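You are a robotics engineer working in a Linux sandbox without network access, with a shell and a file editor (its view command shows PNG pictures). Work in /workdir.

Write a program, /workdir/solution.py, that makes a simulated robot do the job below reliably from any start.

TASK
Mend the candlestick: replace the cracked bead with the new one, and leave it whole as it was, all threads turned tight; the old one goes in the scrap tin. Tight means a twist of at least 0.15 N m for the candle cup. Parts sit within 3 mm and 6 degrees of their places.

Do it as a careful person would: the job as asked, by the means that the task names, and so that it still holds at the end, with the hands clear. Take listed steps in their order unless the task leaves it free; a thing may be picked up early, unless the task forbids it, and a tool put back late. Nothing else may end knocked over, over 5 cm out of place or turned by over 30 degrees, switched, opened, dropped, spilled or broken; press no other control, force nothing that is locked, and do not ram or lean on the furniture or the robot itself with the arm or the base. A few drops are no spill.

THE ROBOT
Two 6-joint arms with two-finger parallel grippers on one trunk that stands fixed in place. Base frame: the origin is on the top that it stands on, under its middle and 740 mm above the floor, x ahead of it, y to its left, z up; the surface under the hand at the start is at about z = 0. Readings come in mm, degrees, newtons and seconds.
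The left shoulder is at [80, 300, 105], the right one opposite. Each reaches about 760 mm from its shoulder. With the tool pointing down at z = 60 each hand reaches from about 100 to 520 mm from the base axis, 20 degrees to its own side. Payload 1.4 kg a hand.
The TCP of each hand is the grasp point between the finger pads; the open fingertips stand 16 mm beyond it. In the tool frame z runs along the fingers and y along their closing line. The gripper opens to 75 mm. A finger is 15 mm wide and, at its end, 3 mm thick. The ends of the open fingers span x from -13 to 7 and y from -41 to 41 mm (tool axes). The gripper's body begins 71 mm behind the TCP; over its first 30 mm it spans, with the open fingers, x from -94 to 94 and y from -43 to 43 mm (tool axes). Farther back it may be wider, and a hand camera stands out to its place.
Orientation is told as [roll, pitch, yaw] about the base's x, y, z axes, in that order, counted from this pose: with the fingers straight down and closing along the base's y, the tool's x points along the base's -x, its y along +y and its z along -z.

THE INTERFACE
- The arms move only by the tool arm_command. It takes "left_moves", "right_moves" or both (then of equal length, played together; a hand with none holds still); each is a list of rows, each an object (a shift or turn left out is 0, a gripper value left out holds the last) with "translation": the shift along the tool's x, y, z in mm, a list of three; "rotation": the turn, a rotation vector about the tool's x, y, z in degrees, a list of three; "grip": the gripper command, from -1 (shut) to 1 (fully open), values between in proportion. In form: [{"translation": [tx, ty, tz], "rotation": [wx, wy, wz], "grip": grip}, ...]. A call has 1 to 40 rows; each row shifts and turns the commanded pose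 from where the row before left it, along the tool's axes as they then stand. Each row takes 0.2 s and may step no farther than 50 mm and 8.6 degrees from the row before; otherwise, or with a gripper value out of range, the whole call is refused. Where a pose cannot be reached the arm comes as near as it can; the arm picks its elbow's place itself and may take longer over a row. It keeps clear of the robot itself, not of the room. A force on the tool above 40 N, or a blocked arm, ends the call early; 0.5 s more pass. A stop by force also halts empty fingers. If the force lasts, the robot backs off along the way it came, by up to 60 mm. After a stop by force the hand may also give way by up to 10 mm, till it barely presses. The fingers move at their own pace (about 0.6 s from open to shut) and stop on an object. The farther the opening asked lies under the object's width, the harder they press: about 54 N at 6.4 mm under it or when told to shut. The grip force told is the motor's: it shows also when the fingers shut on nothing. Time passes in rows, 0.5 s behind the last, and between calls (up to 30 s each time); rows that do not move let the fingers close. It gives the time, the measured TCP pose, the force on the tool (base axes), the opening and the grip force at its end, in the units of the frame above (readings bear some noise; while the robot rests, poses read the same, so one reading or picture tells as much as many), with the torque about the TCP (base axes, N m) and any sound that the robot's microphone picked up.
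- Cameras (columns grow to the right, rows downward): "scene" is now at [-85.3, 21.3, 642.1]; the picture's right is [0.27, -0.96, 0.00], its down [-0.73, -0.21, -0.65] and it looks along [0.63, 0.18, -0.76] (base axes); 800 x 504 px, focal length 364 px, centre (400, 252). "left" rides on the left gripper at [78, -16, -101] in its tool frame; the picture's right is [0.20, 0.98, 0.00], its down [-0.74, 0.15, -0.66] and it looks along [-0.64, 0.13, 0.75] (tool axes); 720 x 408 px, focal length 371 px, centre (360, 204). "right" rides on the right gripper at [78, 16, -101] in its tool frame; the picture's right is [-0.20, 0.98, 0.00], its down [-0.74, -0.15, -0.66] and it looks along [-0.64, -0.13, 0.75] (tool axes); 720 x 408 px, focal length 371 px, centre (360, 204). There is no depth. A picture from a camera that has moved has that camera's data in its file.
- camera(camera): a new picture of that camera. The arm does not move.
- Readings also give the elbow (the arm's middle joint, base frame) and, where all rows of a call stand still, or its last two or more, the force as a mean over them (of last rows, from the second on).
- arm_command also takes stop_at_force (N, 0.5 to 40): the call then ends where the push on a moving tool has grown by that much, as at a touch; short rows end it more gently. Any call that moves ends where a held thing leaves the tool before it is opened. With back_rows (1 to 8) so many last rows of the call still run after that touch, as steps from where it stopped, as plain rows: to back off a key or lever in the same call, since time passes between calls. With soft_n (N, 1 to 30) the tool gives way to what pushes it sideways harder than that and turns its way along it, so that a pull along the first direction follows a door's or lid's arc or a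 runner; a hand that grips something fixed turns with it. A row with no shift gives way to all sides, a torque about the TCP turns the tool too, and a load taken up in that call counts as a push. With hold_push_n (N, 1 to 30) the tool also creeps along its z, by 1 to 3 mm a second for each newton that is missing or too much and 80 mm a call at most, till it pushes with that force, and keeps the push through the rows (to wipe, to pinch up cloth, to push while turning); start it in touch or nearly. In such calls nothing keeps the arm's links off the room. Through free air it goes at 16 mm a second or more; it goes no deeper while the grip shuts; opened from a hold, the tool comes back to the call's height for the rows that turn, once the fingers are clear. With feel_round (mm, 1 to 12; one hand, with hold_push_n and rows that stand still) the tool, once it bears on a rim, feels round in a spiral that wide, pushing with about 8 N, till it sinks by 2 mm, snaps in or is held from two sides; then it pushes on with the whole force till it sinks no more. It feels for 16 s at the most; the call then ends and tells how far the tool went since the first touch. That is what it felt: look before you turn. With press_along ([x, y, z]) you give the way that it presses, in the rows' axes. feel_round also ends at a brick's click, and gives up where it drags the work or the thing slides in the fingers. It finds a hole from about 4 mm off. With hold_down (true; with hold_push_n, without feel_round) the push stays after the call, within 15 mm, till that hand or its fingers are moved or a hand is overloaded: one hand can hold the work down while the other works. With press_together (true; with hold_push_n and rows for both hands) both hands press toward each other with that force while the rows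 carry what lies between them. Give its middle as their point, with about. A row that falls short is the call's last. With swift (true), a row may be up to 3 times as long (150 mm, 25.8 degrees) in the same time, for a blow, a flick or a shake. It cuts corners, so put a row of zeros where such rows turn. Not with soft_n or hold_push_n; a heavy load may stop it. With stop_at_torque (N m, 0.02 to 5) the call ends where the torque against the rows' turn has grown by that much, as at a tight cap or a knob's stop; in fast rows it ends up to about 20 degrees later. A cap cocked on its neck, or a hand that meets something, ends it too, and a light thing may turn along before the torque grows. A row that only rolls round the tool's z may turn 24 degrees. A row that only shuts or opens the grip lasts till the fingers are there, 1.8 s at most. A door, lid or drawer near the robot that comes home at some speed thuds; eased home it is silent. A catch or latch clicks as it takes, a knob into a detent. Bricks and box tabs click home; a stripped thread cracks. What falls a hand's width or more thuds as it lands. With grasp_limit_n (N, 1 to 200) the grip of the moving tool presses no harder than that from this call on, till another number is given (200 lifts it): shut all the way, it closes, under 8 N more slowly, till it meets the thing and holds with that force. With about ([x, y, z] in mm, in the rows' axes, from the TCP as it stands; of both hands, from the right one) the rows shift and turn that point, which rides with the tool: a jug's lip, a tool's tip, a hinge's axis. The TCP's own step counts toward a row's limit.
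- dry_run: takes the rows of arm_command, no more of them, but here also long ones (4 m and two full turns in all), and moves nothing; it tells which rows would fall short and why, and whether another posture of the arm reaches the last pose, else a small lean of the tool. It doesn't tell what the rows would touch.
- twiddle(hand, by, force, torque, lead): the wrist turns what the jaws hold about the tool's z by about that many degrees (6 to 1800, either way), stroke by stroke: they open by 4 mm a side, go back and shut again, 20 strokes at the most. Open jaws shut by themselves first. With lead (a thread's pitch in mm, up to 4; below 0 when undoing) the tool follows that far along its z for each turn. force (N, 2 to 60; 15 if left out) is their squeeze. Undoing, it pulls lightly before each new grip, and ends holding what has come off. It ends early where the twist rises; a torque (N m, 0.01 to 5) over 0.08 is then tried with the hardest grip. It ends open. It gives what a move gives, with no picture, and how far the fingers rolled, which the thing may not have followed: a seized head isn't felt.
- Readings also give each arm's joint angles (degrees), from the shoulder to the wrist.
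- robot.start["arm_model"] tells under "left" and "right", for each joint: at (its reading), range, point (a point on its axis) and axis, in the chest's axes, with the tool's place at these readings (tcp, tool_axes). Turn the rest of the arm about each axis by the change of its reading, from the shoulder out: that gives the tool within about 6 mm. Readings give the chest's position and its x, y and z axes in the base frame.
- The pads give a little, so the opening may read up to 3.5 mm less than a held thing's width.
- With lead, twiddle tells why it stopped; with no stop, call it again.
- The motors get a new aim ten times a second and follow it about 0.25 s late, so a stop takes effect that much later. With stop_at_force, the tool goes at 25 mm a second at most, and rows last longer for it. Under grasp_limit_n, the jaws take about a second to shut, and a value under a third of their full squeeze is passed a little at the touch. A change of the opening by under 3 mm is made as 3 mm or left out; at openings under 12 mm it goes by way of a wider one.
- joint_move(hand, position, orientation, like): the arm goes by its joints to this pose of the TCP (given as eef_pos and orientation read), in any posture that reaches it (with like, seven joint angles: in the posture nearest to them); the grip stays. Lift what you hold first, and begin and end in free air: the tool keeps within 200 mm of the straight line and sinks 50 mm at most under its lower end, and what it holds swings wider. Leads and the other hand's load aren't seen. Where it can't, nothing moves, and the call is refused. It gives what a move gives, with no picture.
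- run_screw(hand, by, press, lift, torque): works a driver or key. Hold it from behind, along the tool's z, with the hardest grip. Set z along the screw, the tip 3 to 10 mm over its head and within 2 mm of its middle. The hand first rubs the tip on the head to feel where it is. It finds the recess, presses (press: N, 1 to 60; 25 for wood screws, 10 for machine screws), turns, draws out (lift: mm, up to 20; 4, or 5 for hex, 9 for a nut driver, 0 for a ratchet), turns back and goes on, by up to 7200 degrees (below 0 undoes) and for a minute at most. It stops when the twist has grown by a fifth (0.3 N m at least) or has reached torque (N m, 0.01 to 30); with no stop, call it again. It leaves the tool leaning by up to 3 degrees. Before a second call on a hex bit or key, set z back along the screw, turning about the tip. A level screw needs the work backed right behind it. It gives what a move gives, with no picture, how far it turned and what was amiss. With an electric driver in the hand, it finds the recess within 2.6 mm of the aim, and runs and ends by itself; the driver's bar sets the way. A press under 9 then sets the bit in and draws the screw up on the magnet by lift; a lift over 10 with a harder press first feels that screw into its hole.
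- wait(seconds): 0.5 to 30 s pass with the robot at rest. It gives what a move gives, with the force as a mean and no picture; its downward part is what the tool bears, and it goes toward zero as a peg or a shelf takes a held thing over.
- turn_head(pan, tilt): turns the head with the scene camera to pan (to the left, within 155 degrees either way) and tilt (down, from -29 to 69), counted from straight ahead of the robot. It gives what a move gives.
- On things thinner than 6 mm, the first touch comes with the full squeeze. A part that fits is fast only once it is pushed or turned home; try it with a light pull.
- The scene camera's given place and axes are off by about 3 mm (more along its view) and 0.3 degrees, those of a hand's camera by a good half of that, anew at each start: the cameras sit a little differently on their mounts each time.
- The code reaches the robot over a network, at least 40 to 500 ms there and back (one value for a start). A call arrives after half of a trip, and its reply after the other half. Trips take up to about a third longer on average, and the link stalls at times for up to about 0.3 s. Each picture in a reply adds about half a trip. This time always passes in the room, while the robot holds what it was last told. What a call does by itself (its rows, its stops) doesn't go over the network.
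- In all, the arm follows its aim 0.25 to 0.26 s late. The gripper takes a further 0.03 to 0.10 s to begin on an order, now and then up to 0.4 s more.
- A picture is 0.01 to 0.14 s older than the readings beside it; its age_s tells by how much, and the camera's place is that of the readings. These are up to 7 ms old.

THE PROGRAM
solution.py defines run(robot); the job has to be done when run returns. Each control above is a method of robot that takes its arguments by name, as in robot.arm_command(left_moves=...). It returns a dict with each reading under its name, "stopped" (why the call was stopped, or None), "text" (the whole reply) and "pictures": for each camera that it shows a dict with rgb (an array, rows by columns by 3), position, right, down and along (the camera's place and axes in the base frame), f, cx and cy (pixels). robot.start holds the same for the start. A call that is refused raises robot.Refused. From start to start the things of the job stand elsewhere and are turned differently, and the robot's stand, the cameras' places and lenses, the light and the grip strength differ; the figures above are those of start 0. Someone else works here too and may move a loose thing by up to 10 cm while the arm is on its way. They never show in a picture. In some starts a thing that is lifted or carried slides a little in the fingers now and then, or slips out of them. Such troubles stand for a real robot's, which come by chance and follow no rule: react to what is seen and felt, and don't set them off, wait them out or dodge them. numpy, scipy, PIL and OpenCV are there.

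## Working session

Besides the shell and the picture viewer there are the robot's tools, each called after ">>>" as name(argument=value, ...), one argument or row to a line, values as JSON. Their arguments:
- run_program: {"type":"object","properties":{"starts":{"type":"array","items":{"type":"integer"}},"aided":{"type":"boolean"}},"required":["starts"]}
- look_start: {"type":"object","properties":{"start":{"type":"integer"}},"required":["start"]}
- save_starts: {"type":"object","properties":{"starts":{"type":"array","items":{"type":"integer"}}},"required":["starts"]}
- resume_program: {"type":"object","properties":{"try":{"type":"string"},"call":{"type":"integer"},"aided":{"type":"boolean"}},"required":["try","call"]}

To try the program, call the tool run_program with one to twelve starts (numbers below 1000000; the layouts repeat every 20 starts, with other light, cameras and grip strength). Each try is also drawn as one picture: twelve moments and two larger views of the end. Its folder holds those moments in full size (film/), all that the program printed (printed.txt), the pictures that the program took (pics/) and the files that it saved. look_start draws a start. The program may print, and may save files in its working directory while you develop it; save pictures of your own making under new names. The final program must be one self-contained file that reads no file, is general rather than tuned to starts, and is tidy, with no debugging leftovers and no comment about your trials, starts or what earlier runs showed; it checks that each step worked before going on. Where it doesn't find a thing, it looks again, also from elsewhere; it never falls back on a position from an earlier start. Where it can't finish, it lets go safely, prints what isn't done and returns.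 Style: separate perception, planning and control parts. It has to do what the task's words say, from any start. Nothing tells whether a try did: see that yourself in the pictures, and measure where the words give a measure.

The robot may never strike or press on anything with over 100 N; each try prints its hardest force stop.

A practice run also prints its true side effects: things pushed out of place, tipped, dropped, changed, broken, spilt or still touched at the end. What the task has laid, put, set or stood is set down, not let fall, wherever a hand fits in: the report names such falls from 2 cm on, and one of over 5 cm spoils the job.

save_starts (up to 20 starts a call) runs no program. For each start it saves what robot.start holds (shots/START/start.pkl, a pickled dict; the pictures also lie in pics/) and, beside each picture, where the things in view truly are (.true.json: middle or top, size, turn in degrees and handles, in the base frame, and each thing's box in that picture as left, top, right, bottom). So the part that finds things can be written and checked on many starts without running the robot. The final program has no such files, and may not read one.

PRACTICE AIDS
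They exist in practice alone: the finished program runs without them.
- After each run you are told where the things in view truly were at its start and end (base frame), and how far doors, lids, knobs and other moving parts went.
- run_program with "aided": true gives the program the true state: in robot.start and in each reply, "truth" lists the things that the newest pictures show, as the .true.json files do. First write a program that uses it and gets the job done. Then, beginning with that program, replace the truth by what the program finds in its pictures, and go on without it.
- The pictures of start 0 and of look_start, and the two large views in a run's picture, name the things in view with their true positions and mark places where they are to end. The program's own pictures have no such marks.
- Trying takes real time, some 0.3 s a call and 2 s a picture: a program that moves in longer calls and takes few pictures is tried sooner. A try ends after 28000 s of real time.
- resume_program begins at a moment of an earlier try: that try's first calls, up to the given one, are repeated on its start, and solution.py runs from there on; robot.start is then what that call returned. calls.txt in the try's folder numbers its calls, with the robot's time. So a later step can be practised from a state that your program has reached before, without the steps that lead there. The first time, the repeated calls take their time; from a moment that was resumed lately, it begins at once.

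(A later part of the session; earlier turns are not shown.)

```bash
cd /workdir/dev; cat src/40_things.py src/60_arm.py
```

```text
# ======================================================================================
# Perception, part 3: finding things on the table.
# ======================================================================================

LEAFLET_HALF_SIZE = np.array([235.0, 170.0])
WORK_AREA = [np.array([x, y, 0.0]) for x in range(110, 480, 90) for y in range(-160, 320, 90)]


def covered_by(view, spheres):
    """Mask of the pixels that these spheres (rows of x, y, z, radius) cover."""
    mask = np.zeros(view.rgb.shape[:2], np.uint8)
    depths = apply(inverse(view.pose), spheres[:, :3])[:, 2]
    for pixel, depth, radius in zip(view.project(spheres[:, :3]), depths, spheres[:, 3]):
        if depth > radius + 45:
            cv2.circle(mask, tuple(int(n) for n in pixel), int(1.2 * view.focal * radius / depth), 1, -1)
    return mask > 0


def finger_mask(view):
    """Mask of what is as dark as the fingers, with its edges."""
    level = cv2.GaussianBlur(view.rgb.max(axis=2), (0, 0), 0.8)
    dark = np.uint8(level < 0.3 * np.percentile(level, 80))
    return cv2.dilate(cv2.morphologyEx(dark, cv2.MORPH_OPEN, np.ones((5, 5))), np.ones((7, 7))) > 0


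def silhouettes(view, poses):
    """Mask of the parts that have these poses, with their edges."""
    mask = np.zeros(view.rgb.shape[:2], np.uint8)
    for part, pose in poses.items():
        rings = [radius * ahead(angle) + z * UP for radius, z in part.flank for angle in range(0, 360, 20)]
        points = apply(pose, rings)
        if apply(inverse(view.pose), points)[:, 2].min() > 30:
            cv2.fillConvexPoly(mask, cv2.convexHull(np.int32(view.project(points))), 1)
    return cv2.dilate(mask, np.ones((7, 7))) > 0


def search_outline(profile, edges, places, reach):
    """The best fit of an upright shape within reach (mm) of any of these places."""
    fits = [fit_outline(profile, make_pose(place), edges, (reach, reach, 0), finest=1.5) for place in places]
    return max(fits, key=lambda fit: fit[1])


def find_rod(profile, stick, edges):
    """The candlestick's place where the sights of two level views to its upper end cross.

    Its height is that which the second view gives it.
    """
    eyes, level = np.array([one.view.origin for one in edges]) * (1, 1, 0), stick[2]
    for reach in (15, 4):
        fits = [sight(upper_end(profile), make_pose(at_height(stick, level)), one, (reach, 0, 4.5)) for one in edges]
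        places = np.array([pose[:3, 3] for pose, _ in fits])
        stick = at_height(crossing(eyes, places * (1, 1, 0) - eyes), places[1, 2])
    return stick, min(score for _, score in fits)


def find_in_jaws(part, pose, own_view, side_view, reach):
    """The pose of a held part by a view from the side, and by the hand's own view for its place across."""
    own, side = (Edges(view, finger_mask(view)) for view in (own_view, side_view))
    pose, score = fit_outline(part.profile, pose, [side], (reach, 0, 9), trust=0.5)
    own_pose, own_score = sight(part.profile, pose, own, (3, 0, 3))
    places = np.array([own_pose[:3, 3], pose[:3, 3]]) * (1, 1, 0)
    eyes = np.array([own_view.origin, side_view.origin]) * (1, 1, 0)
    return shifted(pose, (crossing(eyes, places - eyes) - places[1]) / 2), (score + own_score) / 2


def find_lying(part, middle, edges, floor):
    """The pose of a part near this place, whichever way it lies.

    Each view is fitted by itself; the place is where their lines of sight cross. With one view, the part is
    taken to lie on the given level.
    """
    def fit(attitude, reach, finest):
        guess = middle
        if len(edges) == 1:
            guess = edges[0].view.on_level(edges[0].view.project(middle), floor + part.depth(attitude[0]))
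        poses, scores = zip(*(fit_outline(part.profile, part.posed(guess, *attitude), [one], (reach, reach, 0),
                                          one.view.pose[:3, :3], finest) for one in edges))
        merit = np.mean(scores) * (1 + 0.1 * (attitude[0] == 0))
        merit += np.mean([0.2 * bore_darkness(part, pose, one.view) + 0.5 * closure(part, pose, one)
                          for pose, one in zip(poses, edges)])
        middles = np.array([part.middle(pose) for pose in poses])
        return merit, crossing(eyes, middles - eyes) if len(edges) > 1 else middles[0], attitude

    eyes = np.array([one.view.origin for one in edges])
    resting = [(tilt, heading) for tilt in part.rests for heading in (range(0, 360, 20) if tilt % 180 else [0])]
    for reach, finest in ((18, 1), (7, 0.5)):
        fits = sorted((fit(attitude, reach, finest) for attitude in resting), key=lambda one: -one[0])
        _, middle, attitude = fits[0]
        resting = [(0, 0)] + [one[2] for one in fits[:10]]
    for step in (15, 15, 10, 10, 5) if attitude[0] % 180 else ():
        near = itertools.product(*(angle + np.array([-step, 0, step]) for angle in attitude))
        _, middle, attitude = max((fit(one, 6, 0.5) for one in near), key=lambda one: one[0])
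    return part.posed(middle, *attitude)


def closure(part, pose, edges):
    """The support of the weaker half of a part's outline in a view; a chance fit has it on one side only."""
    points, directions = outline(part.profile, apply(inverse(pose), edges.view.origin), 1.2)
    points, directions = apply(pose, points), directions @ pose[:3, :3].T
    support, seen = edges.support(points, directions, np.zeros((1, 3)), 0.8)[0], edges.sees(points)
    pixels = edges.view.project(points)
    sectors = np.degrees(np.arctan2(*(pixels - pixels.mean(axis=0)).T)) // 60
    means = [support[seen & (sectors == n)].mean() for n in range(-3, 3) if np.sum(seen & (sectors == n)) > 3]
    return np.mean(sorted(means + [0] * (5 - len(means)))[:3])


def likeness(part, pose, edges, floor):
    """How surely (0 to 1) the views show this part lying in this pose on a floor of this height."""
    poses = [fit_outline(part.profile, pose, [one], (3, 3, 0), one.view.pose[:3, :3], 0.5)[0] for one in edges]
    bodies = [silhouettes(one.view, {part: pose}) & ~one.hidden for one in edges]
    share = np.mean([np.sum(colour_mask(one.view, part.colour)[body]) / (body.sum() + 1)
                     for one, body in zip(edges, bodies)])
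    hovering = part.middle(pose)[2] - floor - part.depth(tilt_of(pose))
    if share < (0.1 if part.colour == "silver" else 0.3) or abs(hovering) > 16:
        return 0.0
    return np.mean([closure(part, own, one) for own, one in zip(poses, edges)]) * (0.8 if len(edges) == 1 else 1)


def bore_darkness(part, pose, view):
    """How much darker than its surroundings (0 to 1) the view is where it should look into the bore."""
    facing = unit(view.origin - pose[:3, 3]) @ pose[:3, 2]
    ring = [radius * ahead(angle) for radius in (1, 7) for angle in range(0, 360, 45)]
    pixels = np.float32(view.project(apply(pose, ring + part.height * (facing > 0) * UP)))
    inner, outer = cv2.remap(view.rgb, pixels.reshape(2, 8, 2), None, cv2.INTER_LINEAR).max(axis=2).mean(axis=1)
    return np.clip(1 - (inner + 1) / (outer + 1), 0, 1) * (abs(facing) > 0.2)


def bare_rod_support(edges, seat, length):
    """How well the view shows both edges of the bare rod, over this length above a place on it."""
    sideways = ahead(heading_of(seat - edges.view.origin) + 90)
    axis = seat + np.arange(2, length - 1.5, 0.5)[:, None] * UP
    shifts = np.arange(-2, 2.1, 0.25)[:, None] * sideways
    supports = [edges.support(axis + side * ROD_RADIUS * sideways, np.tile(UP, (len(axis), 1)), shifts, 0.8)
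                for side in (-0.95, 0.95)]
    return np.mean(supports, axis=2).min(axis=0).max()


def sits_on_rod(part, seat, edges):
    """Whether the views show this part at this place, rather than bare rod (which the cup's flutes mimic)."""
    _, support = fit_outline(part.profile, make_pose(seat), edges, (1, 1, 3), finest=0.5)
    if part is not CUP:
        support -= np.mean([bare_rod_support(one, seat, part.height) for one in edges])
    return support > 0.15


def tints(view):
    """For each pixel the logarithms of its brightness, of red over blue, and of green over the two."""
    colour = np.log(cv2.GaussianBlur(view.rgb, (0, 0), 1.5) + 4.0)
    return colour.mean(axis=2), colour[..., 0] - colour[..., 2], colour[..., 1] - colour[..., ::2].mean(axis=2)


def colour_mask(view, colour):
    if colour == "silver":
        level, warmth, greenness = tints(view)
        wood = warmth >= min(0.3, warmth.max())
        return ((level > np.median(level[wood & (level >= min(3.7, level[wood].max()))]) - 0.9)
                & (warmth < 0.55 * np.median(warmth[wood])) & (greenness < 0.15))
    red, green, blue = np.moveaxis(cv2.GaussianBlur(view.rgb, (0, 0), 1).astype(np.float32), 2, 0)
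    mask = red > 2.2 * green + 8 if colour == "red" else green > 1.15 * np.maximum(red, blue) + 6
    return cv2.morphologyEx(mask.astype(np.uint8), cv2.MORPH_CLOSE, np.ones((5, 5), np.uint8))


def shows_tin(edges, place):
    """Whether the red of the tin reaches all round this place, as far as that can be seen."""
    rows, columns = np.nonzero(colour_mask(edges.view, "red"))
    pixels = np.c_[columns, rows]
    pixels = pixels[np.linalg.norm((edges.view.on_level(pixels, 15) - place)[:, :2], axis=1) < 95]
    ring = np.array([at_height(place + 32 * ahead(angle), z) for angle in range(0, 360, 15) for z in (4, 28)])
    seen = edges.view.project(ring[edges.sees(ring)])
    if len(pixels) < 1000 or len(seen) < 10:
        return False
    hull = cv2.convexHull(np.float32(pixels))
    return np.mean([cv2.pointPolygonTest(hull, pixel, False) > 0 for pixel in seen]) > 0.9


def coloured_blobs(view, colour, height, leaflet):
    """Places and areas (square mm) of the red or green patches, taken to lie at this height."""
    blobs = []
    for contour in cv2.findContours(colour_mask(view, colour), cv2.RETR_EXTERNAL, cv2.CHAIN_APPROX_SIMPLE)[0]:
        pixels = cv2.convexHull(contour)[:, 0]
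        moments = cv2.moments(np.float32(view.on_level(pixels, height)[:, :2]))
        if moments["m00"] > 100 and view.shows(pixels).all():
            place = np.array([moments["m10"], moments["m01"], 0]) / moments["m00"] + height * UP
            if np.linalg.norm(place) < 800 and not behind_leaflet(view.origin, place, leaflet):
                blobs.append((at_height(place, 0), moments["m00"]))
    return sorted(blobs, key=lambda blob: -blob[1])


def behind_leaflet(eye, point, leaflet):
    first, last = apply(inverse(leaflet), [eye, point])
    if not first[2] < 0 < last[2]:
        return False
    return np.all(np.abs(first + (last - first) * first[2] / (first[2] - last[2]))[:2] < LEAFLET_HALF_SIZE)


def find_tin(edges, leaflet):
    """The tin, if the view shows all of it."""
    for place, area in coloured_blobs(edges.view, "red", 15, leaflet):
        round_it = np.array([place + 70 * ahead(angle) for angle in range(0, 360, 20)])
        if 7500 < area < 16000 and edges.sees(round_it).all():
            return fit_box(TIN, place, edges)
    return None


def find_green_beads(view, leaflet, least_area=350):
    """Places of the green beads; the cracked one shows less green than the new one does."""
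    return [place for place, area in coloured_blobs(view, "green", 18, leaflet) if least_area < area < 4000]


def wood_mask(view):
    """Mask of what has the colour that most of the table before the robot has."""
    _, warmth, greenness = tints(view)
    places = view.on_level(np.indices(view.size).T, 0)
    middle = np.linalg.norm(places - (200, 0, 0), axis=2) < 200
    return ((np.abs(warmth - np.median(warmth[middle]) - 0.1) < 0.32)
            & (np.abs(greenness - np.median(greenness[middle])) < 0.1))


def changed_places(before, after, boxes):
    """Where something small lies that an earlier view from the same pose lacks, on the wood or the boxes."""
    first, last = (np.log(cv2.GaussianBlur(np.float32(one.view.rgb), (0, 0), 1) + 12) for one in (before, after))
    change = np.uint8(np.clip(128 + 200 * (last - first), 0, 255))
    change = cv2.absdiff(change, cv2.medianBlur(change, 35)).max(axis=2) / 200
    places = after.view.on_level(np.indices(after.view.size).T, 12)
    ground = ndimage.binary_erosion(wood_mask(before.view), iterations=3)
    ground |= np.min([box.outside(places) for box in boxes], axis=0) < 25
    boldness = cv2.GaussianBlur(np.maximum(change - 0.05, 0) * (ground & ~before.hidden & ~after.taken), (0, 0), 4)
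    peaks = (boldness == cv2.dilate(boldness, np.ones((15, 15)))) & (boldness > 0.008)
    return list(places[peaks][np.argsort(-boldness[peaks])])


class Tabletop:
    """Where the bare wood of the table has been seen."""

    CELL, CORNER, CELLS = 5.0, np.array([-100.0, -700.0]), (160, 280)

    def __init__(self):
        self.bare = np.zeros(self.CELLS, bool)
        self.points = np.dstack([*(np.indices(self.CELLS) * self.CELL + self.CORNER[:, None, None]),
                                 np.zeros(self.CELLS)])

    def add(self, view):
        self.bare |= cv2.remap(np.uint8(wood_mask(view)), np.float32(view.project(self.points)), None,
                               cv2.INTER_NEAREST) > 0

    def left_edge(self):
        """How far to the left the table has been seen to reach; there it meets the wall."""
        strip = (self.points[:, 0, 0] > 380) & (self.points[:, 0, 0] < 600)
        return max(self.points[0, self.bare[strip].mean(axis=0) > 0.5, 1], default=0)

    def are_bare(self, places, radius):
        """For each place, whether the wood has been seen all round it."""
        disc = cv2.getStructuringElement(cv2.MORPH_ELLIPSE, (2 * round(radius / self.CELL) + 1,) * 2)
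        share = cv2.filter2D(np.float32(self.bare), -1, disc / disc.sum(), borderType=cv2.BORDER_CONSTANT)
        return ndimage.map_coordinates(share, ((places[:, :2] - self.CORNER) / self.CELL).T, order=0) > 0.96
# ======================================================================================
# Control, part 1: one arm, moved along true poses in spite of its friction and softness.
# ======================================================================================


class Trouble(Exception):
    """A step did not go as planned."""


class Arm:
    """Turns true tool poses into rows, and keeps what the robot last reported of this arm."""

    FRICTION = np.array([0.22, 0.33, 0.45, 0.42, 0.3, 0.3])    # degrees that a moving motor trails
    BACKLASH = np.array([0.12, 0, 0, 0, 0, 0])                 # degrees that a link trails its motor
    SOFTNESS = 1 / np.radians([80, 80, 80, 10, 10, 10])        # degrees for each N m
    FULL_OPENING = 75.0

    def __init__(self, robot, side):
        self.robot, self.side, self.model = robot, side, Kinematics(side, robot.start)
        self.other, self.reply = None, robot.start
        self.friction = self.FRICTION + self.BACKLASH
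        self.held, self.hold = None, None         # the part in the jaws, and its pose in the tool's frame
        self.way_in = []                          # the poses of the last route
        self.way_out = None                       # while the hand is among things: a pose straight out of them
        self.failures = []                        # the motors' angles of goals that the arm did not get to
        self._start_afresh()

    @property
    def motors(self):
        return self.model.solve(read_tool_pose(self.reply, self.side)) - self._backlash()

    @property
    def pose(self):
        return self.model.true_pose(self.motors)

    @property
    def goal_pose(self):
        return self.model.true_pose(self.goal)

    @property
    def opening(self):
        return self.reply[self.side + "_grip_width"]

    @property
    def twist(self):
        return self.reply[self.side + "_wrist_torque"][2]

    def snapshot(self):
        """The motors' angles and a picture taken at them."""
        picture = self.robot.camera(camera=self.side)["pictures"][self.side]
        return self.model.motors_at(picture) - self._backlash(), picture

    def look(self):
        motors, picture = self.snapshot()
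        return View(picture, self.model.true_pose(motors) @ self.model.mount)

    def follow(self, poses, press=0.0, opening=None, **options):
        """One row for each pose; press (N, one value or one a pose) bears down on what is touched."""
        if min(self.model.slack(pose) for pose in poses) < 0:
            raise Trouble(f"a place is out of the {self.side} arm's reach")
        commands = []
        for pose, force in zip(poses, np.broadcast_to(press, len(poses))):
            motors = self.model.motors_for(pose)
            self.lead = np.clip(self.lead + 3 * (motors - self.goal), -self.friction, self.friction)
            self.goal = motors
            commands.append(motors + self.lead + force * self._give(motors))
        self._send(commands, opening, **options)

    def move(self, poses, opening=None):
        """A move through free air, whose miss teaches friction and the drift of the aim."""
        self.follow(poses, opening=opening)
        trail = np.clip(self.goal - self.motors, -0.3, 0.3) * np.trunc(self.lead / self.friction)
        self.friction = np.clip(self.friction + 0.05 * trail, 0.6 * self.FRICTION, 2.5 * self.FRICTION)
        wanted, reached = self.model.chain(self.goal)[0], self.model.chain(self.motors)[0]
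        turn = from_rotvec(0.3 * to_rotvec(reached[:3, :3] @ wanted[:3, :3].T))
        self.aim = make_pose(self.aim[:3, 3] + 0.3 * (reached - wanted)[:3, 3], turn @ self.aim[:3, :3])

    def line(self, pose, step=10.0):
        self.move(blend(self.goal_pose, pose, step, 4.0))

    def push(self, pose, step, press=0.0):
        """A straight move in touch with something."""
        self.follow(blend(self.goal_pose, pose, step, 4.0), press)

    def back_out(self):
        """Goes back along the last route, if the hand is still on it."""
        way, self.way_in = self.way_in, []
        misses = [np.abs(self.model.motors_for(pose) - self.goal).max() for pose in way]
        if min(misses, default=np.inf) < 10:
            self.move(way[np.argmin(misses)::-1])

    def turn_against(self, poses, press, torque):
        """Follows the poses until the twist against the turn has grown by this much; tells if it has."""
        try:
            self.follow(poses, press, stop_at_torque=torque)
        except Trouble as trouble:
            if "torque" not in str(trouble):
                raise
            return True
        return False

    def settle(self, tolerance, tries=4):
        """Creeps on to the goal, each joint led by as much as it was just seen to trail."""
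        for _ in range(tries):
            if np.linalg.norm((self.pose - self.goal_pose)[:3, 3]) < tolerance:
                return
            miss, trail = self.goal - self.motors, self.model.solve(self.aim) - self.motors
            onward = np.sign(miss) * np.maximum(trail * np.sign(miss), 0.7 * self.friction)
            lead = np.where(np.abs(miss) < 0.08, trail, onward)
            self.lead = np.clip(lead, -self.friction, self.friction)
            self._send([self.goal + lead])

    def bear_down(self, force):
        """Presses down where the hand is, but is not aimed so far past that it would count as blocked."""
        step = inverse(self.model.chain(self.goal)[0]) @ self.model.chain(self.goal + self._give(self.goal))[0]
        force = min(force, 125 / np.linalg.norm(step[:3, 3]), 23.5 / np.linalg.norm(to_rotvec(step[:3, :3])))
        self.follow([self.goal_pose] * 6, press=np.linspace(0, force, 6))

    def set_jaws(self, opening, squeeze=None):
        limit = {} if squeeze is None else {"grasp_limit_n": squeeze}
        self._call([{"grip": self._grip_value(opening)}], **limit)

    def grips(self, span):
        """Whether the closed jaws stand as wide as a thing of this span."""
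        return -8.5 < self.opening - span < 3

    def still_holds(self):
        return self.grips(jaw_span(self.held, self.hold))

    def has_failed_at(self, pose):
        return any(np.abs(self.model.motors_for(pose) - goal).max() < 10 for goal in self.failures)

    def _start_afresh(self):
        self.lead = np.zeros(6)
        self.aim, self.goal = read_tool_pose(self.reply, self.side), self.motors

    def _backlash(self):
        return self.BACKLASH * self.lead / self.friction

    def _grip_value(self, opening):
        return float(np.clip(2 * opening / self.FULL_OPENING - 1, -1, 1))

    def _give(self, motors):
        """By how much the joints must be aimed past a pose to press down with 1 N there."""
        pose, axes, points = self.model.chain(motors)
        return -np.cross(axes, pose[:3, 3] - points)[:, 2] / 1000 * (self.SOFTNESS + self.model.SAG)

    def _send(self, commands, opening=None, **options):
        """Rows are rounded as the robot rounds them, so that the aim kept here stays true."""
        rows = []
        for command in commands:
            for pose in blend(self.aim, self.model.chain(command)[0], 45.0, 8.0):
                step = inverse(self.aim) @ pose
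                shift, turn = step[:3, 3].round(1), to_rotvec(step[:3, :3]).round(2)
                self.aim = self.aim @ make_pose(shift, from_rotvec(turn))
                rows.append({"translation": shift.tolist(), "rotation": turn.tolist()})
        if opening is not None:
            rows[0]["grip"] = self._grip_value(opening)
        for first in range(0, len(rows), 40):
            self._call(rows[first:first + 40], **options)

    def _call(self, rows, **options):
        self.reply = self.robot.arm_command(**{self.side + "_moves": rows}, **options)
        stop = self.reply["stopped"]
        miss = min(np.linalg.norm(self.reply[self.side + "_eef_pos"] - pose[:3, 3])
                   for pose in (self.aim, self.model.chain(self.goal)[0]))
        fell_short = "out of reach" in self.reply["text"] and miss > 12
        if "left the tool" in (stop or ""):
            self.held = None
        if stop:                                  # a stop makes both arms aim at where they are
            self.other.reply = self.reply
            self.other._start_afresh()
        if fell_short or "blocked" in (stop or ""):
            self.failures.append(self.goal)
        if stop or fell_short:
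            self._start_afresh()
            raise Trouble(stop or f"the {self.side} arm fell short")
```

```bash
cd /workdir/dev; cat src/70_scout.py src/30_outlines.py
```

```text
# ======================================================================================
# Control, part 2: moving the cameras about, to keep the layout up to date.
# ======================================================================================


class Scout:
    """Calibrates the arms, takes them from place to place and looks for things."""

    GOOD_FIT, FAIR_FIT, FAINT_FIT = 0.23, 0.18, 0.15
    TABLE_DIPS = (32, 44, 22, 56, 70)             # of the line of sight to a loose part, the best first

    def __init__(self, robot):
        self.robot = robot
        self.left, self.right = self.arms = [Arm(robot, side) for side in ("left", "right")]
        self.left.other, self.right.other = self.right, self.left
        self.calibration, self.first_views = None, []
        self.leads = []                           # where a lost part was taken to be, since one was last picked up
        self.layout = Layout(LEAFLET_ABOUT, Tabletop(), list(AS_FOUND), {})
        self.plan = {arm: Planner(arm, self.layout) for arm in self.arms}

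    def calibrate(self):
        """Both hands photograph the leaflet from many poses, high above everything on the table."""
        for arm in self.arms:
            arm.line(make_pose(arm.pose[:3, 3] + (-50, 25 * arm.model.sign, 60), leaning(0, 22)), 25)
            arm.move(self.plan[arm].swing(arm.goal_pose, self.plan[arm].high_pose(35)), arm.FULL_OPENING)
        self.robot.turn_head(pan=5, tilt=50)
        for attempt in range(3):
            self.calibration = Calibration({arm.side: arm.model for arm in self.arms}, self._scene_picture())
            for arm in self.arms:
                planner = self.plan[arm]
                for pose in planner.calibration_poses(np.random.default_rng(attempt)):
                    arm.move(planner.swing(arm.goal_pose, pose))
                    self.calibration.add(arm.side, *arm.snapshot())
                arm.move(planner.swing(arm.goal_pose, planner.high_pose(35)))
            self.calibration.locate_cameras()
            if self.calibration.locate_leaflet():
                self.calibration.refine()
                if min(self.calibration.refine().values()) >= 6:
                    self.layout.leaflet = self.calibration.leaflet
                    return
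        raise Trouble("the arms could not be calibrated on the leaflet")

    def survey(self):
        """Finds the candlestick, the tin and the new bead, and takes the table's height from the foot."""
        self._search_stick()
        self.locate_tin()
        self._search_new_bead()
        self.locate_stick(depth=16)
        self.calibration.lower_world(self.layout.stick[2])
        self.layout.stick[2] = 0
        self.first_views = [Edges(edges.view.painted_over(silhouettes(edges.view, self.layout.poses)), edges.hidden)
                            for edges in self._scene_edges()]
        self.rest(self.right)
        self.locate_tin()

    def gets_to(self, arm, pose, opening=None):
        """Takes the hand to a pose if there is a clear way, and tells whether there was one."""
        legs = self.plan[arm].route(pose, max(arm.opening, opening or 0))
        if legs:
            arm.way_in = [arm.goal_pose, *itertools.chain(*legs)]
        for leg in legs or []:
            arm.move(leg, opening)
        return legs is not None

    def go(self, arm, pose, opening=None):
        if not self.gets_to(arm, pose, opening):
            raise Trouble(f"the {arm.side} hand has no clear way")

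    def rest(self, arm):
        pose = self.plan[arm].high_pose(35)
        if np.abs(pose - arm.goal_pose).max() > 2 and not self.gets_to(arm, pose):
            arm.back_out()
            self.go(arm, pose)

    def edges(self, view, target=None):
        """The edges in a view, but for those that the arms cover: all of them, or those before a target."""
        spheres = np.vstack([piece for arm in self.arms for piece in arm_spheres(arm, arm.pose, arm.opening)])
        if target is not None:
            spheres = spheres[(spheres[:, :2] - target[:2]) @ unit(target[:2] - view.origin[:2]) < 10]
        return Edges(view, covered_by(view, spheres))

    def locate_stick(self, arm=None, depth=5):
        """Measures where the candlestick stands, if possible by this hand; gives the views."""
        profile = self.layout.profile
        for _ in range(3):
            edges = self._look_at(at_height(self.layout.stick, 85), 290, (20, 10, 32, 0), ["stack"], arm)
            pose, score = fit_outline(profile, make_pose(at_height(self.layout.stick, 0)), edges, (15, 15, depth))
            if score > self.GOOD_FIT:
                self.layout.stick = pose[:3, 3]
                return edges
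            self._search_stick()
        raise Trouble("the candlestick was not found")

    def confirm_stick(self, arm, depth=0):
        """The candlestick's place by one look from where the hand is, and the edges in that view."""
        layout, edges = self.layout, self.edges(arm.look(), self.layout.stick)
        pose, score = sight(layout.profile, make_pose(layout.stick), edges, (12, depth, 6))
        if score < self.GOOD_FIT:
            raise Trouble("the candlestick is not where it was")
        return pose[:3, 3], edges

    def confirm_top(self, arm):
        """Corrects the candlestick's place, and makes sure that its topmost part is on it."""
        layout = self.layout
        layout.stick, edges = self.confirm_stick(arm)
        if not sits_on_rod(layout.threaded[-1], layout.seat(len(layout.threaded) - 1), [edges]):
            raise Trouble(f"the {layout.threaded[-1].name} is not on the rod")

    def locate_part(self, part):
        """Measures how a loose part lies, taking it to be at the level at which the hand has known it."""
        loose = self.layout.loose
        middle = part.middle(loose[part])
        edges = self._look_at(middle, 260, self.TABLE_DIPS, [part])
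        floor = middle[2] - part.depth(tilt_of(loose[part]))
        loose[part] = find_lying(part, middle, edges, floor)
        if likeness(part, loose[part], edges, floor) < self.FAINT_FIT:
            del loose[part]
            raise Trouble(f"the {part.name} is not where it was")

    def confirm_part(self, arm, part):
        """Corrects a loose part's place, across the line of sight, by a look from where the hand is."""
        view = arm.look()
        if self.layout.sight_gap(view.origin, part.middle(self.layout.loose[part]), [part]) < 6:
            return
        pose = self.layout.loose.pop(part)
        steep = view.origin[2] - pose[2, 3] > apart(view.origin, pose[:3, 3])
        pose, score = sight(part.profile, pose, self.edges(view, pose[:3, 3]), (10, 9, 0) if steep else (10, 0, 9))
        if score < self.GOOD_FIT:
            raise Trouble(f"the {part.name} is not where it was")
        self.layout.loose[part] = pose

    def locate_at_tip(self, arm, reach):
        """The candlestick's place and the held part's pose, by both hands' cameras, level with the rod's tip."""
        layout, views = self.layout, [arm.look(), arm.other.look()]
        stick, score = find_rod(layout.profile, layout.stick, [self.edges(view, layout.stick) for view in views])
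        if score < self.FAIR_FIT:
            raise Trouble("the candlestick is not where it was")
        pose, score = find_in_jaws(arm.held, arm.pose @ arm.hold, *views, reach)
        if score < self.FAINT_FIT:
            raise Trouble(f"the {arm.held.name} is not seen in the jaws")
        return at_height(stick, layout.stick[2]), shifted(pose, (layout.stick - stick)[2] * UP)

    def check_stack(self):
        """Looks again at the candlestick, and at whether the part taken to be topmost is there."""
        layout, edges = self.layout, self.locate_stick()
        if layout.threaded and not sits_on_rod(layout.threaded[-1], layout.seat(len(layout.threaded) - 1), edges):
            layout.threaded.pop()

    def finds_on_rod(self, part):
        """Whether a part that has gone astray has slid on to the rod, as the next one there."""
        layout, count = self.layout, len(self.layout.threaded)
        if part not in AS_FOUND[count:count + 1] + MENDED[count:count + 1]:
            return False
        if part is CUP:
            layout.cup_turns = THREAD_TURNS
        edges = self.locate_stick()
        return sits_on_rod(part, layout.seat(count), edges)

    def finds_in_tin(self):
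        """Whether there is a green bead in the tin."""
        self.locate_tin()
        views = itertools.islice(self._overviews(self.right), 3)
        return any(self.layout.tin.outside(place) < -5 for view in views
                   for place in find_green_beads(view, self.layout.leaflet))

    def find_on_table(self, part, lost_at):
        """Looks closely at each place within reach where a lost part may lie."""
        tried = []
        for place in self._likely_places(part, lost_at):
            if (all(apart(place, other) > 25 for other in tried) and self.layout.is_on_table(place)
                    and min(apart(place, arm.model.base) for arm in self.arms) < 600):
                tried.append(at_height(place, 12))
                with contextlib.suppress(Trouble):
                    if self._finds_near(part, tried[-1]):
                        return
        self.leads = []
        raise Trouble(f"the {part.name} was not found")

    def _likely_places(self, part, lost_at):
        """Under a low hand; wherever something new shows, last if close to a known thing; all round about."""
        layout, crowded = self.layout, []
        if lost_at[2] < 100:
            yield lost_at
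        for view, places in self._candidates(part):
            known = [(other.middle(pose), other.radius + 10) for other, pose in layout.loose.items()]
            known += [(layout.stick + 12 * UP, 45), (layout.tin.place + 18 * UP, 15)]
            known = [(view.on_level(view.project(point), 12), radius) for point, radius in known]
            alone = [all(apart(place, at) > radius for at, radius in known) for place in places]
            crowded += itertools.compress(places, np.logical_not(alone))
            yield from itertools.islice(itertools.compress(places, alone), 4)
        yield from crowded
        yield from (lost_at + 80 * ring * ahead(60 * n / ring) for ring in (1, 2) for n in range(6 * ring))

    def _candidates(self, part):
        """Views, each with the places in it where a lost part may lie."""
        if part.colour != "silver":
            for view in self._overviews(self.left):
                yield view, [place for place, area in coloured_blobs(view, part.colour, 12, self.layout.leaflet)
                             if area < 4000]
        for before, after in zip(self.first_views, self._scene_edges()):
            known = silhouettes(after.view, self.layout.poses | {ROD: make_pose(self.layout.stick)})
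            yield after.view, changed_places(before, after.without(known), self.layout.boxes)

    def _finds_near(self, part, place):
        """Whether a close look shows a lost part about this place, and not another one that has been moved."""
        layout, loose = self.layout, self.layout.loose
        edges = self._look_at(place, 260, self.TABLE_DIPS[1:], list(loose))
        rest = [one.without(silhouettes(one.view, layout.poses)) for one in edges]

        def fit(kind, centre, views):
            pose = find_lying(kind, centre, views, layout.floor_at(centre))
            middle = kind.middle(pose)
            return likeness(kind, pose, edges, layout.floor_at(middle)) * self._may_lie_at(kind, middle), pose

        centres = [place] + [place + 30 * ahead(angle) for angle in range(0, 360, 60)]
        best = max((fit(part, centre, rest) for centre in centres), key=lambda one: one[0])
        middle = part.middle(best[1])
        again = fit(part, middle, edges)
        score, pose = again if again[0] > 0.75 * best[0] else best
        if score < self.FAIR_FIT:
            return False
        fits = {other: fit(other, middle, edges) for other in loose
                if other.colour == part.colour and other.flank is not part.flank}
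        fits[part] = (1.15 * score, pose)
        winner = max(fits, key=lambda kind: fits[kind][0])
        loose[winner] = fits[winner][1]
        self.leads.append(middle)
        return winner is part

    def _may_lie_at(self, part, middle):
        """Not where another part is, nor where it was twice taken to be; and the bead in the tin is the old one."""
        return (all(apart(middle, other.middle(pose)) > 14 for other, pose in self.layout.poses.items()
                    if other is not part)
                and self.layout.is_on_table(middle) and sum(apart(middle, lead) < 12 for lead in self.leads) < 2
                and (part is not NEW_BEAD or self.layout.tin.outside(middle) > 0))

    def locate_tin(self):
        for view in self._overviews(self.right):
            tin = find_tin(self.edges(view), self.layout.leaflet)
            if tin:
                self.layout.tin = tin
                return
        raise Trouble("the scrap tin was not found")

    def _search_stick(self):
        for view in self._overviews(self.left):
            pose, score = search_outline(self.layout.profile, [self.edges(view)], WORK_AREA, 45)
            if score > self.GOOD_FIT:
                self.layout.stick = pose[:3, 3]
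                return
        raise Trouble("the candlestick was not found")

    def _search_new_bead(self):
        layout = self.layout
        for view in self._overviews(self.left):
            old = view.on_level(view.project(layout.stick + 50 * UP), 20)
            for place in find_green_beads(view, layout.leaflet, 850):
                if apart(place, old) > 30 and layout.tin.outside(place) > 5:
                    layout.loose[NEW_BEAD] = make_pose(at_height(place, PAD.floor))
                    layout.pad = fit_box(PAD, place, self.edges(view))
                    return
        raise Trouble("the new bead was not found")

    def _look_at(self, target, distance, dips, without, preferred=None):
        """Views of the target from two sides, by whichever free hand has room for them; else the head's view."""
        options = {arm: self.plan[arm].look_poses(target, distance, dips, without)
                   for arm in self.arms if not arm.held}
        arm = max(options, key=lambda option: (len(options[option]), option is preferred))
        edges = [self.edges(arm.look(), target) for pose in options[arm] if self.gets_to(arm, pose, arm.FULL_OPENING)]
        return edges or [self.edges(self._scene_view())]

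    def _overviews(self, arm):
        """Wide views of the table: from the head, and from the hands for as long as more are wanted."""
        yield self._scene_view()
        for arm in (arm, arm.other):
            for idle in (arm.other, arm):
                self.rest(idle)
            yield self._scene_view()
            for pose in self.plan[arm].overview_poses():
                if self.gets_to(arm, pose):
                    yield arm.look()
                    yield self._scene_view()

    def _scene_edges(self):
        """The head's views with both arms aside, and with each in turn over the middle, baring its own side."""
        for inward in (None, *self.arms):
            for arm in self.arms:
                if arm is not inward:
                    self.rest(arm)
            if inward:
                self.go(inward, self.plan[inward].high_pose(-35))
            yield self.edges(self._scene_view())

    def _scene_picture(self):
        return self.robot.camera(camera="scene")["pictures"]["scene"]

    def _scene_view(self):
        view = self.calibration.scene_view(self._scene_picture())
        self.layout.tabletop.add(view)
        self.layout.wall = max(self.layout.wall, self.layout.tabletop.left_edge())
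        return view
# ======================================================================================
# Perception, part 2: fitting the outline of a turned shape to the edges in pictures.
# ======================================================================================


def outline(profile, eye, spacing=1.5):
    """The edges that an eye sees of a turned shape: points and directions, in the shape's frame."""
    profile = profile[np.r_[True, np.linalg.norm(np.diff(profile, axis=0), axis=1) > 1e-6]]
    steps = np.diff(profile, axis=0)
    normals = unit(steps)[:, ::-1] * (1, -1)
    distance, bearing = np.hypot(eye[0], eye[1]), np.arctan2(eye[1], eye[0])
    # A band between two corners faces the eye where  across * cos(angle from the eye) > rise.
    across = normals[:, 0] * distance
    rise = normals[:, 0] * profile[:-1, 0] + normals[:, 1] * (profile[:-1, 1] - eye[2])
    rows = []                                     # radius, height, angle, and the edge's direction
    for n, (radius, height) in enumerate(profile):
        angles = np.linspace(-np.pi, np.pi, int(2 * np.pi * radius / spacing), endpoint=False)
        bands = slice(max(n - 1, 0), n + 1)
        facing = across[bands, None] * np.cos(angles) > rise[bands, None]
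        sharp = len(facing) == 1 or normals[n - 1] @ normals[n] < 0.72
        rows += [(radius, height, angle, 0, 1, 0) for angle in angles[facing.any(0) & (sharp | ~facing.all(0))]]
    for n in np.flatnonzero(np.abs(rise) < across):
        count = max(1, round(np.linalg.norm(steps[n]) / spacing))
        rows += [(*(profile[n] + steps[n] * (k + 0.5) / count), side * np.arccos(rise[n] / across[n]),
                  steps[n, 0], 0, steps[n, 1]) for k in range(count) for side in (-1, 1)]
    radius, height, angle, outward, around, upward = np.array(rows).T
    c, s = np.cos(angle + bearing), np.sin(angle + bearing)
    points = np.c_[radius * c, radius * s, height]
    directions = unit(np.c_[outward * c - around * s, outward * s + around * c, upward])
    way = points[:, None] + unit(eye - points)[:, None] * np.geomspace(1.5, 120, 36)[:, None]
    reach = np.interp(way[..., 2], profile[:, 1] + 1e-6 * np.arange(len(profile)), profile[:, 0], 0, 0)
    seen = np.all(np.hypot(way[..., 0], way[..., 1]) > reach - 0.4, axis=1)
    return points[seen], directions[seen]


class Edges:
    """The colour edges of one view, at several sharpnesses.

    Nothing can be seen in the hidden pixels; those that are taken show something else than what is sought.
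    """

    def __init__(self, view, hidden, taken=False):
        self.view, self.hidden, self.taken = view, hidden, taken
        self.tensors = {}

    def without(self, taken):
        return Edges(self.view, self.hidden, taken)

    def _tensor(self, blur):
        """For each pixel xx, xy and yy of the colour's slope, scaled to about 1 on the crest of an edge."""
        if blur not in self.tensors:
            colour = cv2.GaussianBlur(self.view.rgb.astype(np.float32), (0, 0), blur)
            grey = colour.mean(axis=2, keepdims=True)
            x, y = (cv2.Sobel(colour - 0.6 * grey, cv2.CV_32F, n, 1 - n, ksize=1) * np.hypot(blur, 1.0)
                    / (grey + 0.25 * grey.mean()) for n in (1, 0))
            tensor = np.dstack([(x * x).sum(2), (x * y).sum(2), (y * y).sum(2)])
            strength = tensor[..., 0] + tensor[..., 2]
            strength = (strength + cv2.dilate(strength, np.ones((2 * round(blur) + 1,) * 2))) / 2
            tensor /= (strength + 0.05 * np.sqrt(strength) + 0.03 ** 2)[..., None]
            tensor[self.hidden | self.taken] = 0
            self.tensors[blur] = tensor
        return self.tensors[blur]

    def sees(self, points):
        pixels = np.float32(self.view.project(points))[None]
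        return cv2.remap(np.uint8(~self.hidden), pixels, None, cv2.INTER_NEAREST)[0] > 0

    def support(self, points, directions, shifts, blur):
        """For each shift of the edge points, how well each lies on an edge that runs its way."""
        along = unit(np.einsum("nij,nj->ni", pixel_slopes(self.view, points), directions)).astype(np.float32)
        local = (np.float32(apply(inverse(self.view.pose), points).T)
                 + np.float32(shifts @ self.view.pose[:3, :3])[..., None])
        flat = self.view.focal * local[:, :2] / np.maximum(local[:, 2:], 1)
        columns, rows = (np.float32(flat[:, n] + self.view.centre[n]) for n in (0, 1))
        xx, xy, yy = np.moveaxis(cv2.remap(self._tensor(blur), columns, rows, cv2.INTER_LINEAR), 2, 0)
        lengthwise = xx * along[:, 0] ** 2 + 2 * xy * along[:, 0] * along[:, 1] + yy * along[:, 1] ** 2
        return xx + yy - 2 * lengthwise


def outline_support(profile, pose, edges, shifts, blur_mm):
    """Mean support of what the views see of a shape's outline, for each of its shifts."""
    total, count = np.zeros(len(shifts)), 0
    for view_edges in edges:
        eye = apply(inverse(pose), view_edges.view.origin)
        points, directions = outline(profile, eye, max(1.2, blur_mm))
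        pixels = blur_mm * view_edges.view.focal / np.linalg.norm(eye)
        blur = 0.8 * 1.6 ** np.clip(round(np.log(pixels / 0.8) / np.log(1.6)), 0, 4)
        total += view_edges.support(apply(pose, points), directions @ pose[:3, :3].T, shifts, blur).sum(axis=1)
        count += len(points) * max(view_edges.sees(apply(pose, points)).mean(), 0.3)
    return total / count


def fit_outline(profile, pose, edges, reach, axes=None, finest=0.2, trust=0.0):
    """The pose of a shape that fits the views best, and how well (0 to 1).

    It is sought within reach (mm along the given axes, or else its own). A fit that lies more than
    a few millimetres from the given pose has to be better by the share trust.
    """
    spans, axes = np.array(reach, float), pose[:3, :3] if axes is None else axes
    step, best = max(0.5, 2 * finest), np.zeros(3)
    while np.prod(2 * (spans // step) + 1) > 4000:
        step *= 1.15
    ranges = [np.arange(-(span // step), span // step + 1) * step for span in spans]
    while True:
        offsets = np.array(list(itertools.product(*ranges)))
        scores = outline_support(profile, pose, edges, offsets @ axes.T, 0.7 * step)
        nearness = np.exp(-np.sum((best + offsets) ** 2, axis=1) / 50)
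        winner = np.argmax(scores * (1 + trust * nearness))
        pose, best = shifted(pose, axes @ offsets[winner]), best + offsets[winner]
        if step <= finest:
            return pose, scores[winner]
        step /= 2
        ranges = [[k * step for k in range(-3, 4) if abs(at + k * step) <= span] for at, span in zip(best, spans)]


def sight(profile, pose, edges, reach):
    """Like fit_outline in one view: reach is across it, along it and up."""
    return fit_outline(profile, pose, [edges], reach, rot(2, heading_of(pose[:3, 3] - edges.view.origin) - 90))


def fit_box(box, near, edges, reach=15):
    """The box set near this place, and turned, so that its rim lies on the edges in the view."""
    corners, sides = box.rim[:, 0], box.rim[:, 1] - box.rim[:, 0]
    rim = np.vstack([corners + sides * share for share in np.linspace(0.1, 0.9, 15)])
    steps = np.arange(-reach, reach + 1, 1.5)
    places = at_height(near, 0) + np.array(list(itertools.product(steps, steps, [0])))
    headings = np.arange(0, 180, 3)
    scores = np.array([edges.support(rim @ turn, np.tile(unit(sides), (15, 1)) @ turn, places, 0.8).mean(axis=1)
                       for turn in (rot(2, -heading) for heading in headings)])
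    heading, place = np.unravel_index(scores.argmax(), scores.shape)
    return replace(box, place=places[place], heading=headings[heading])
```

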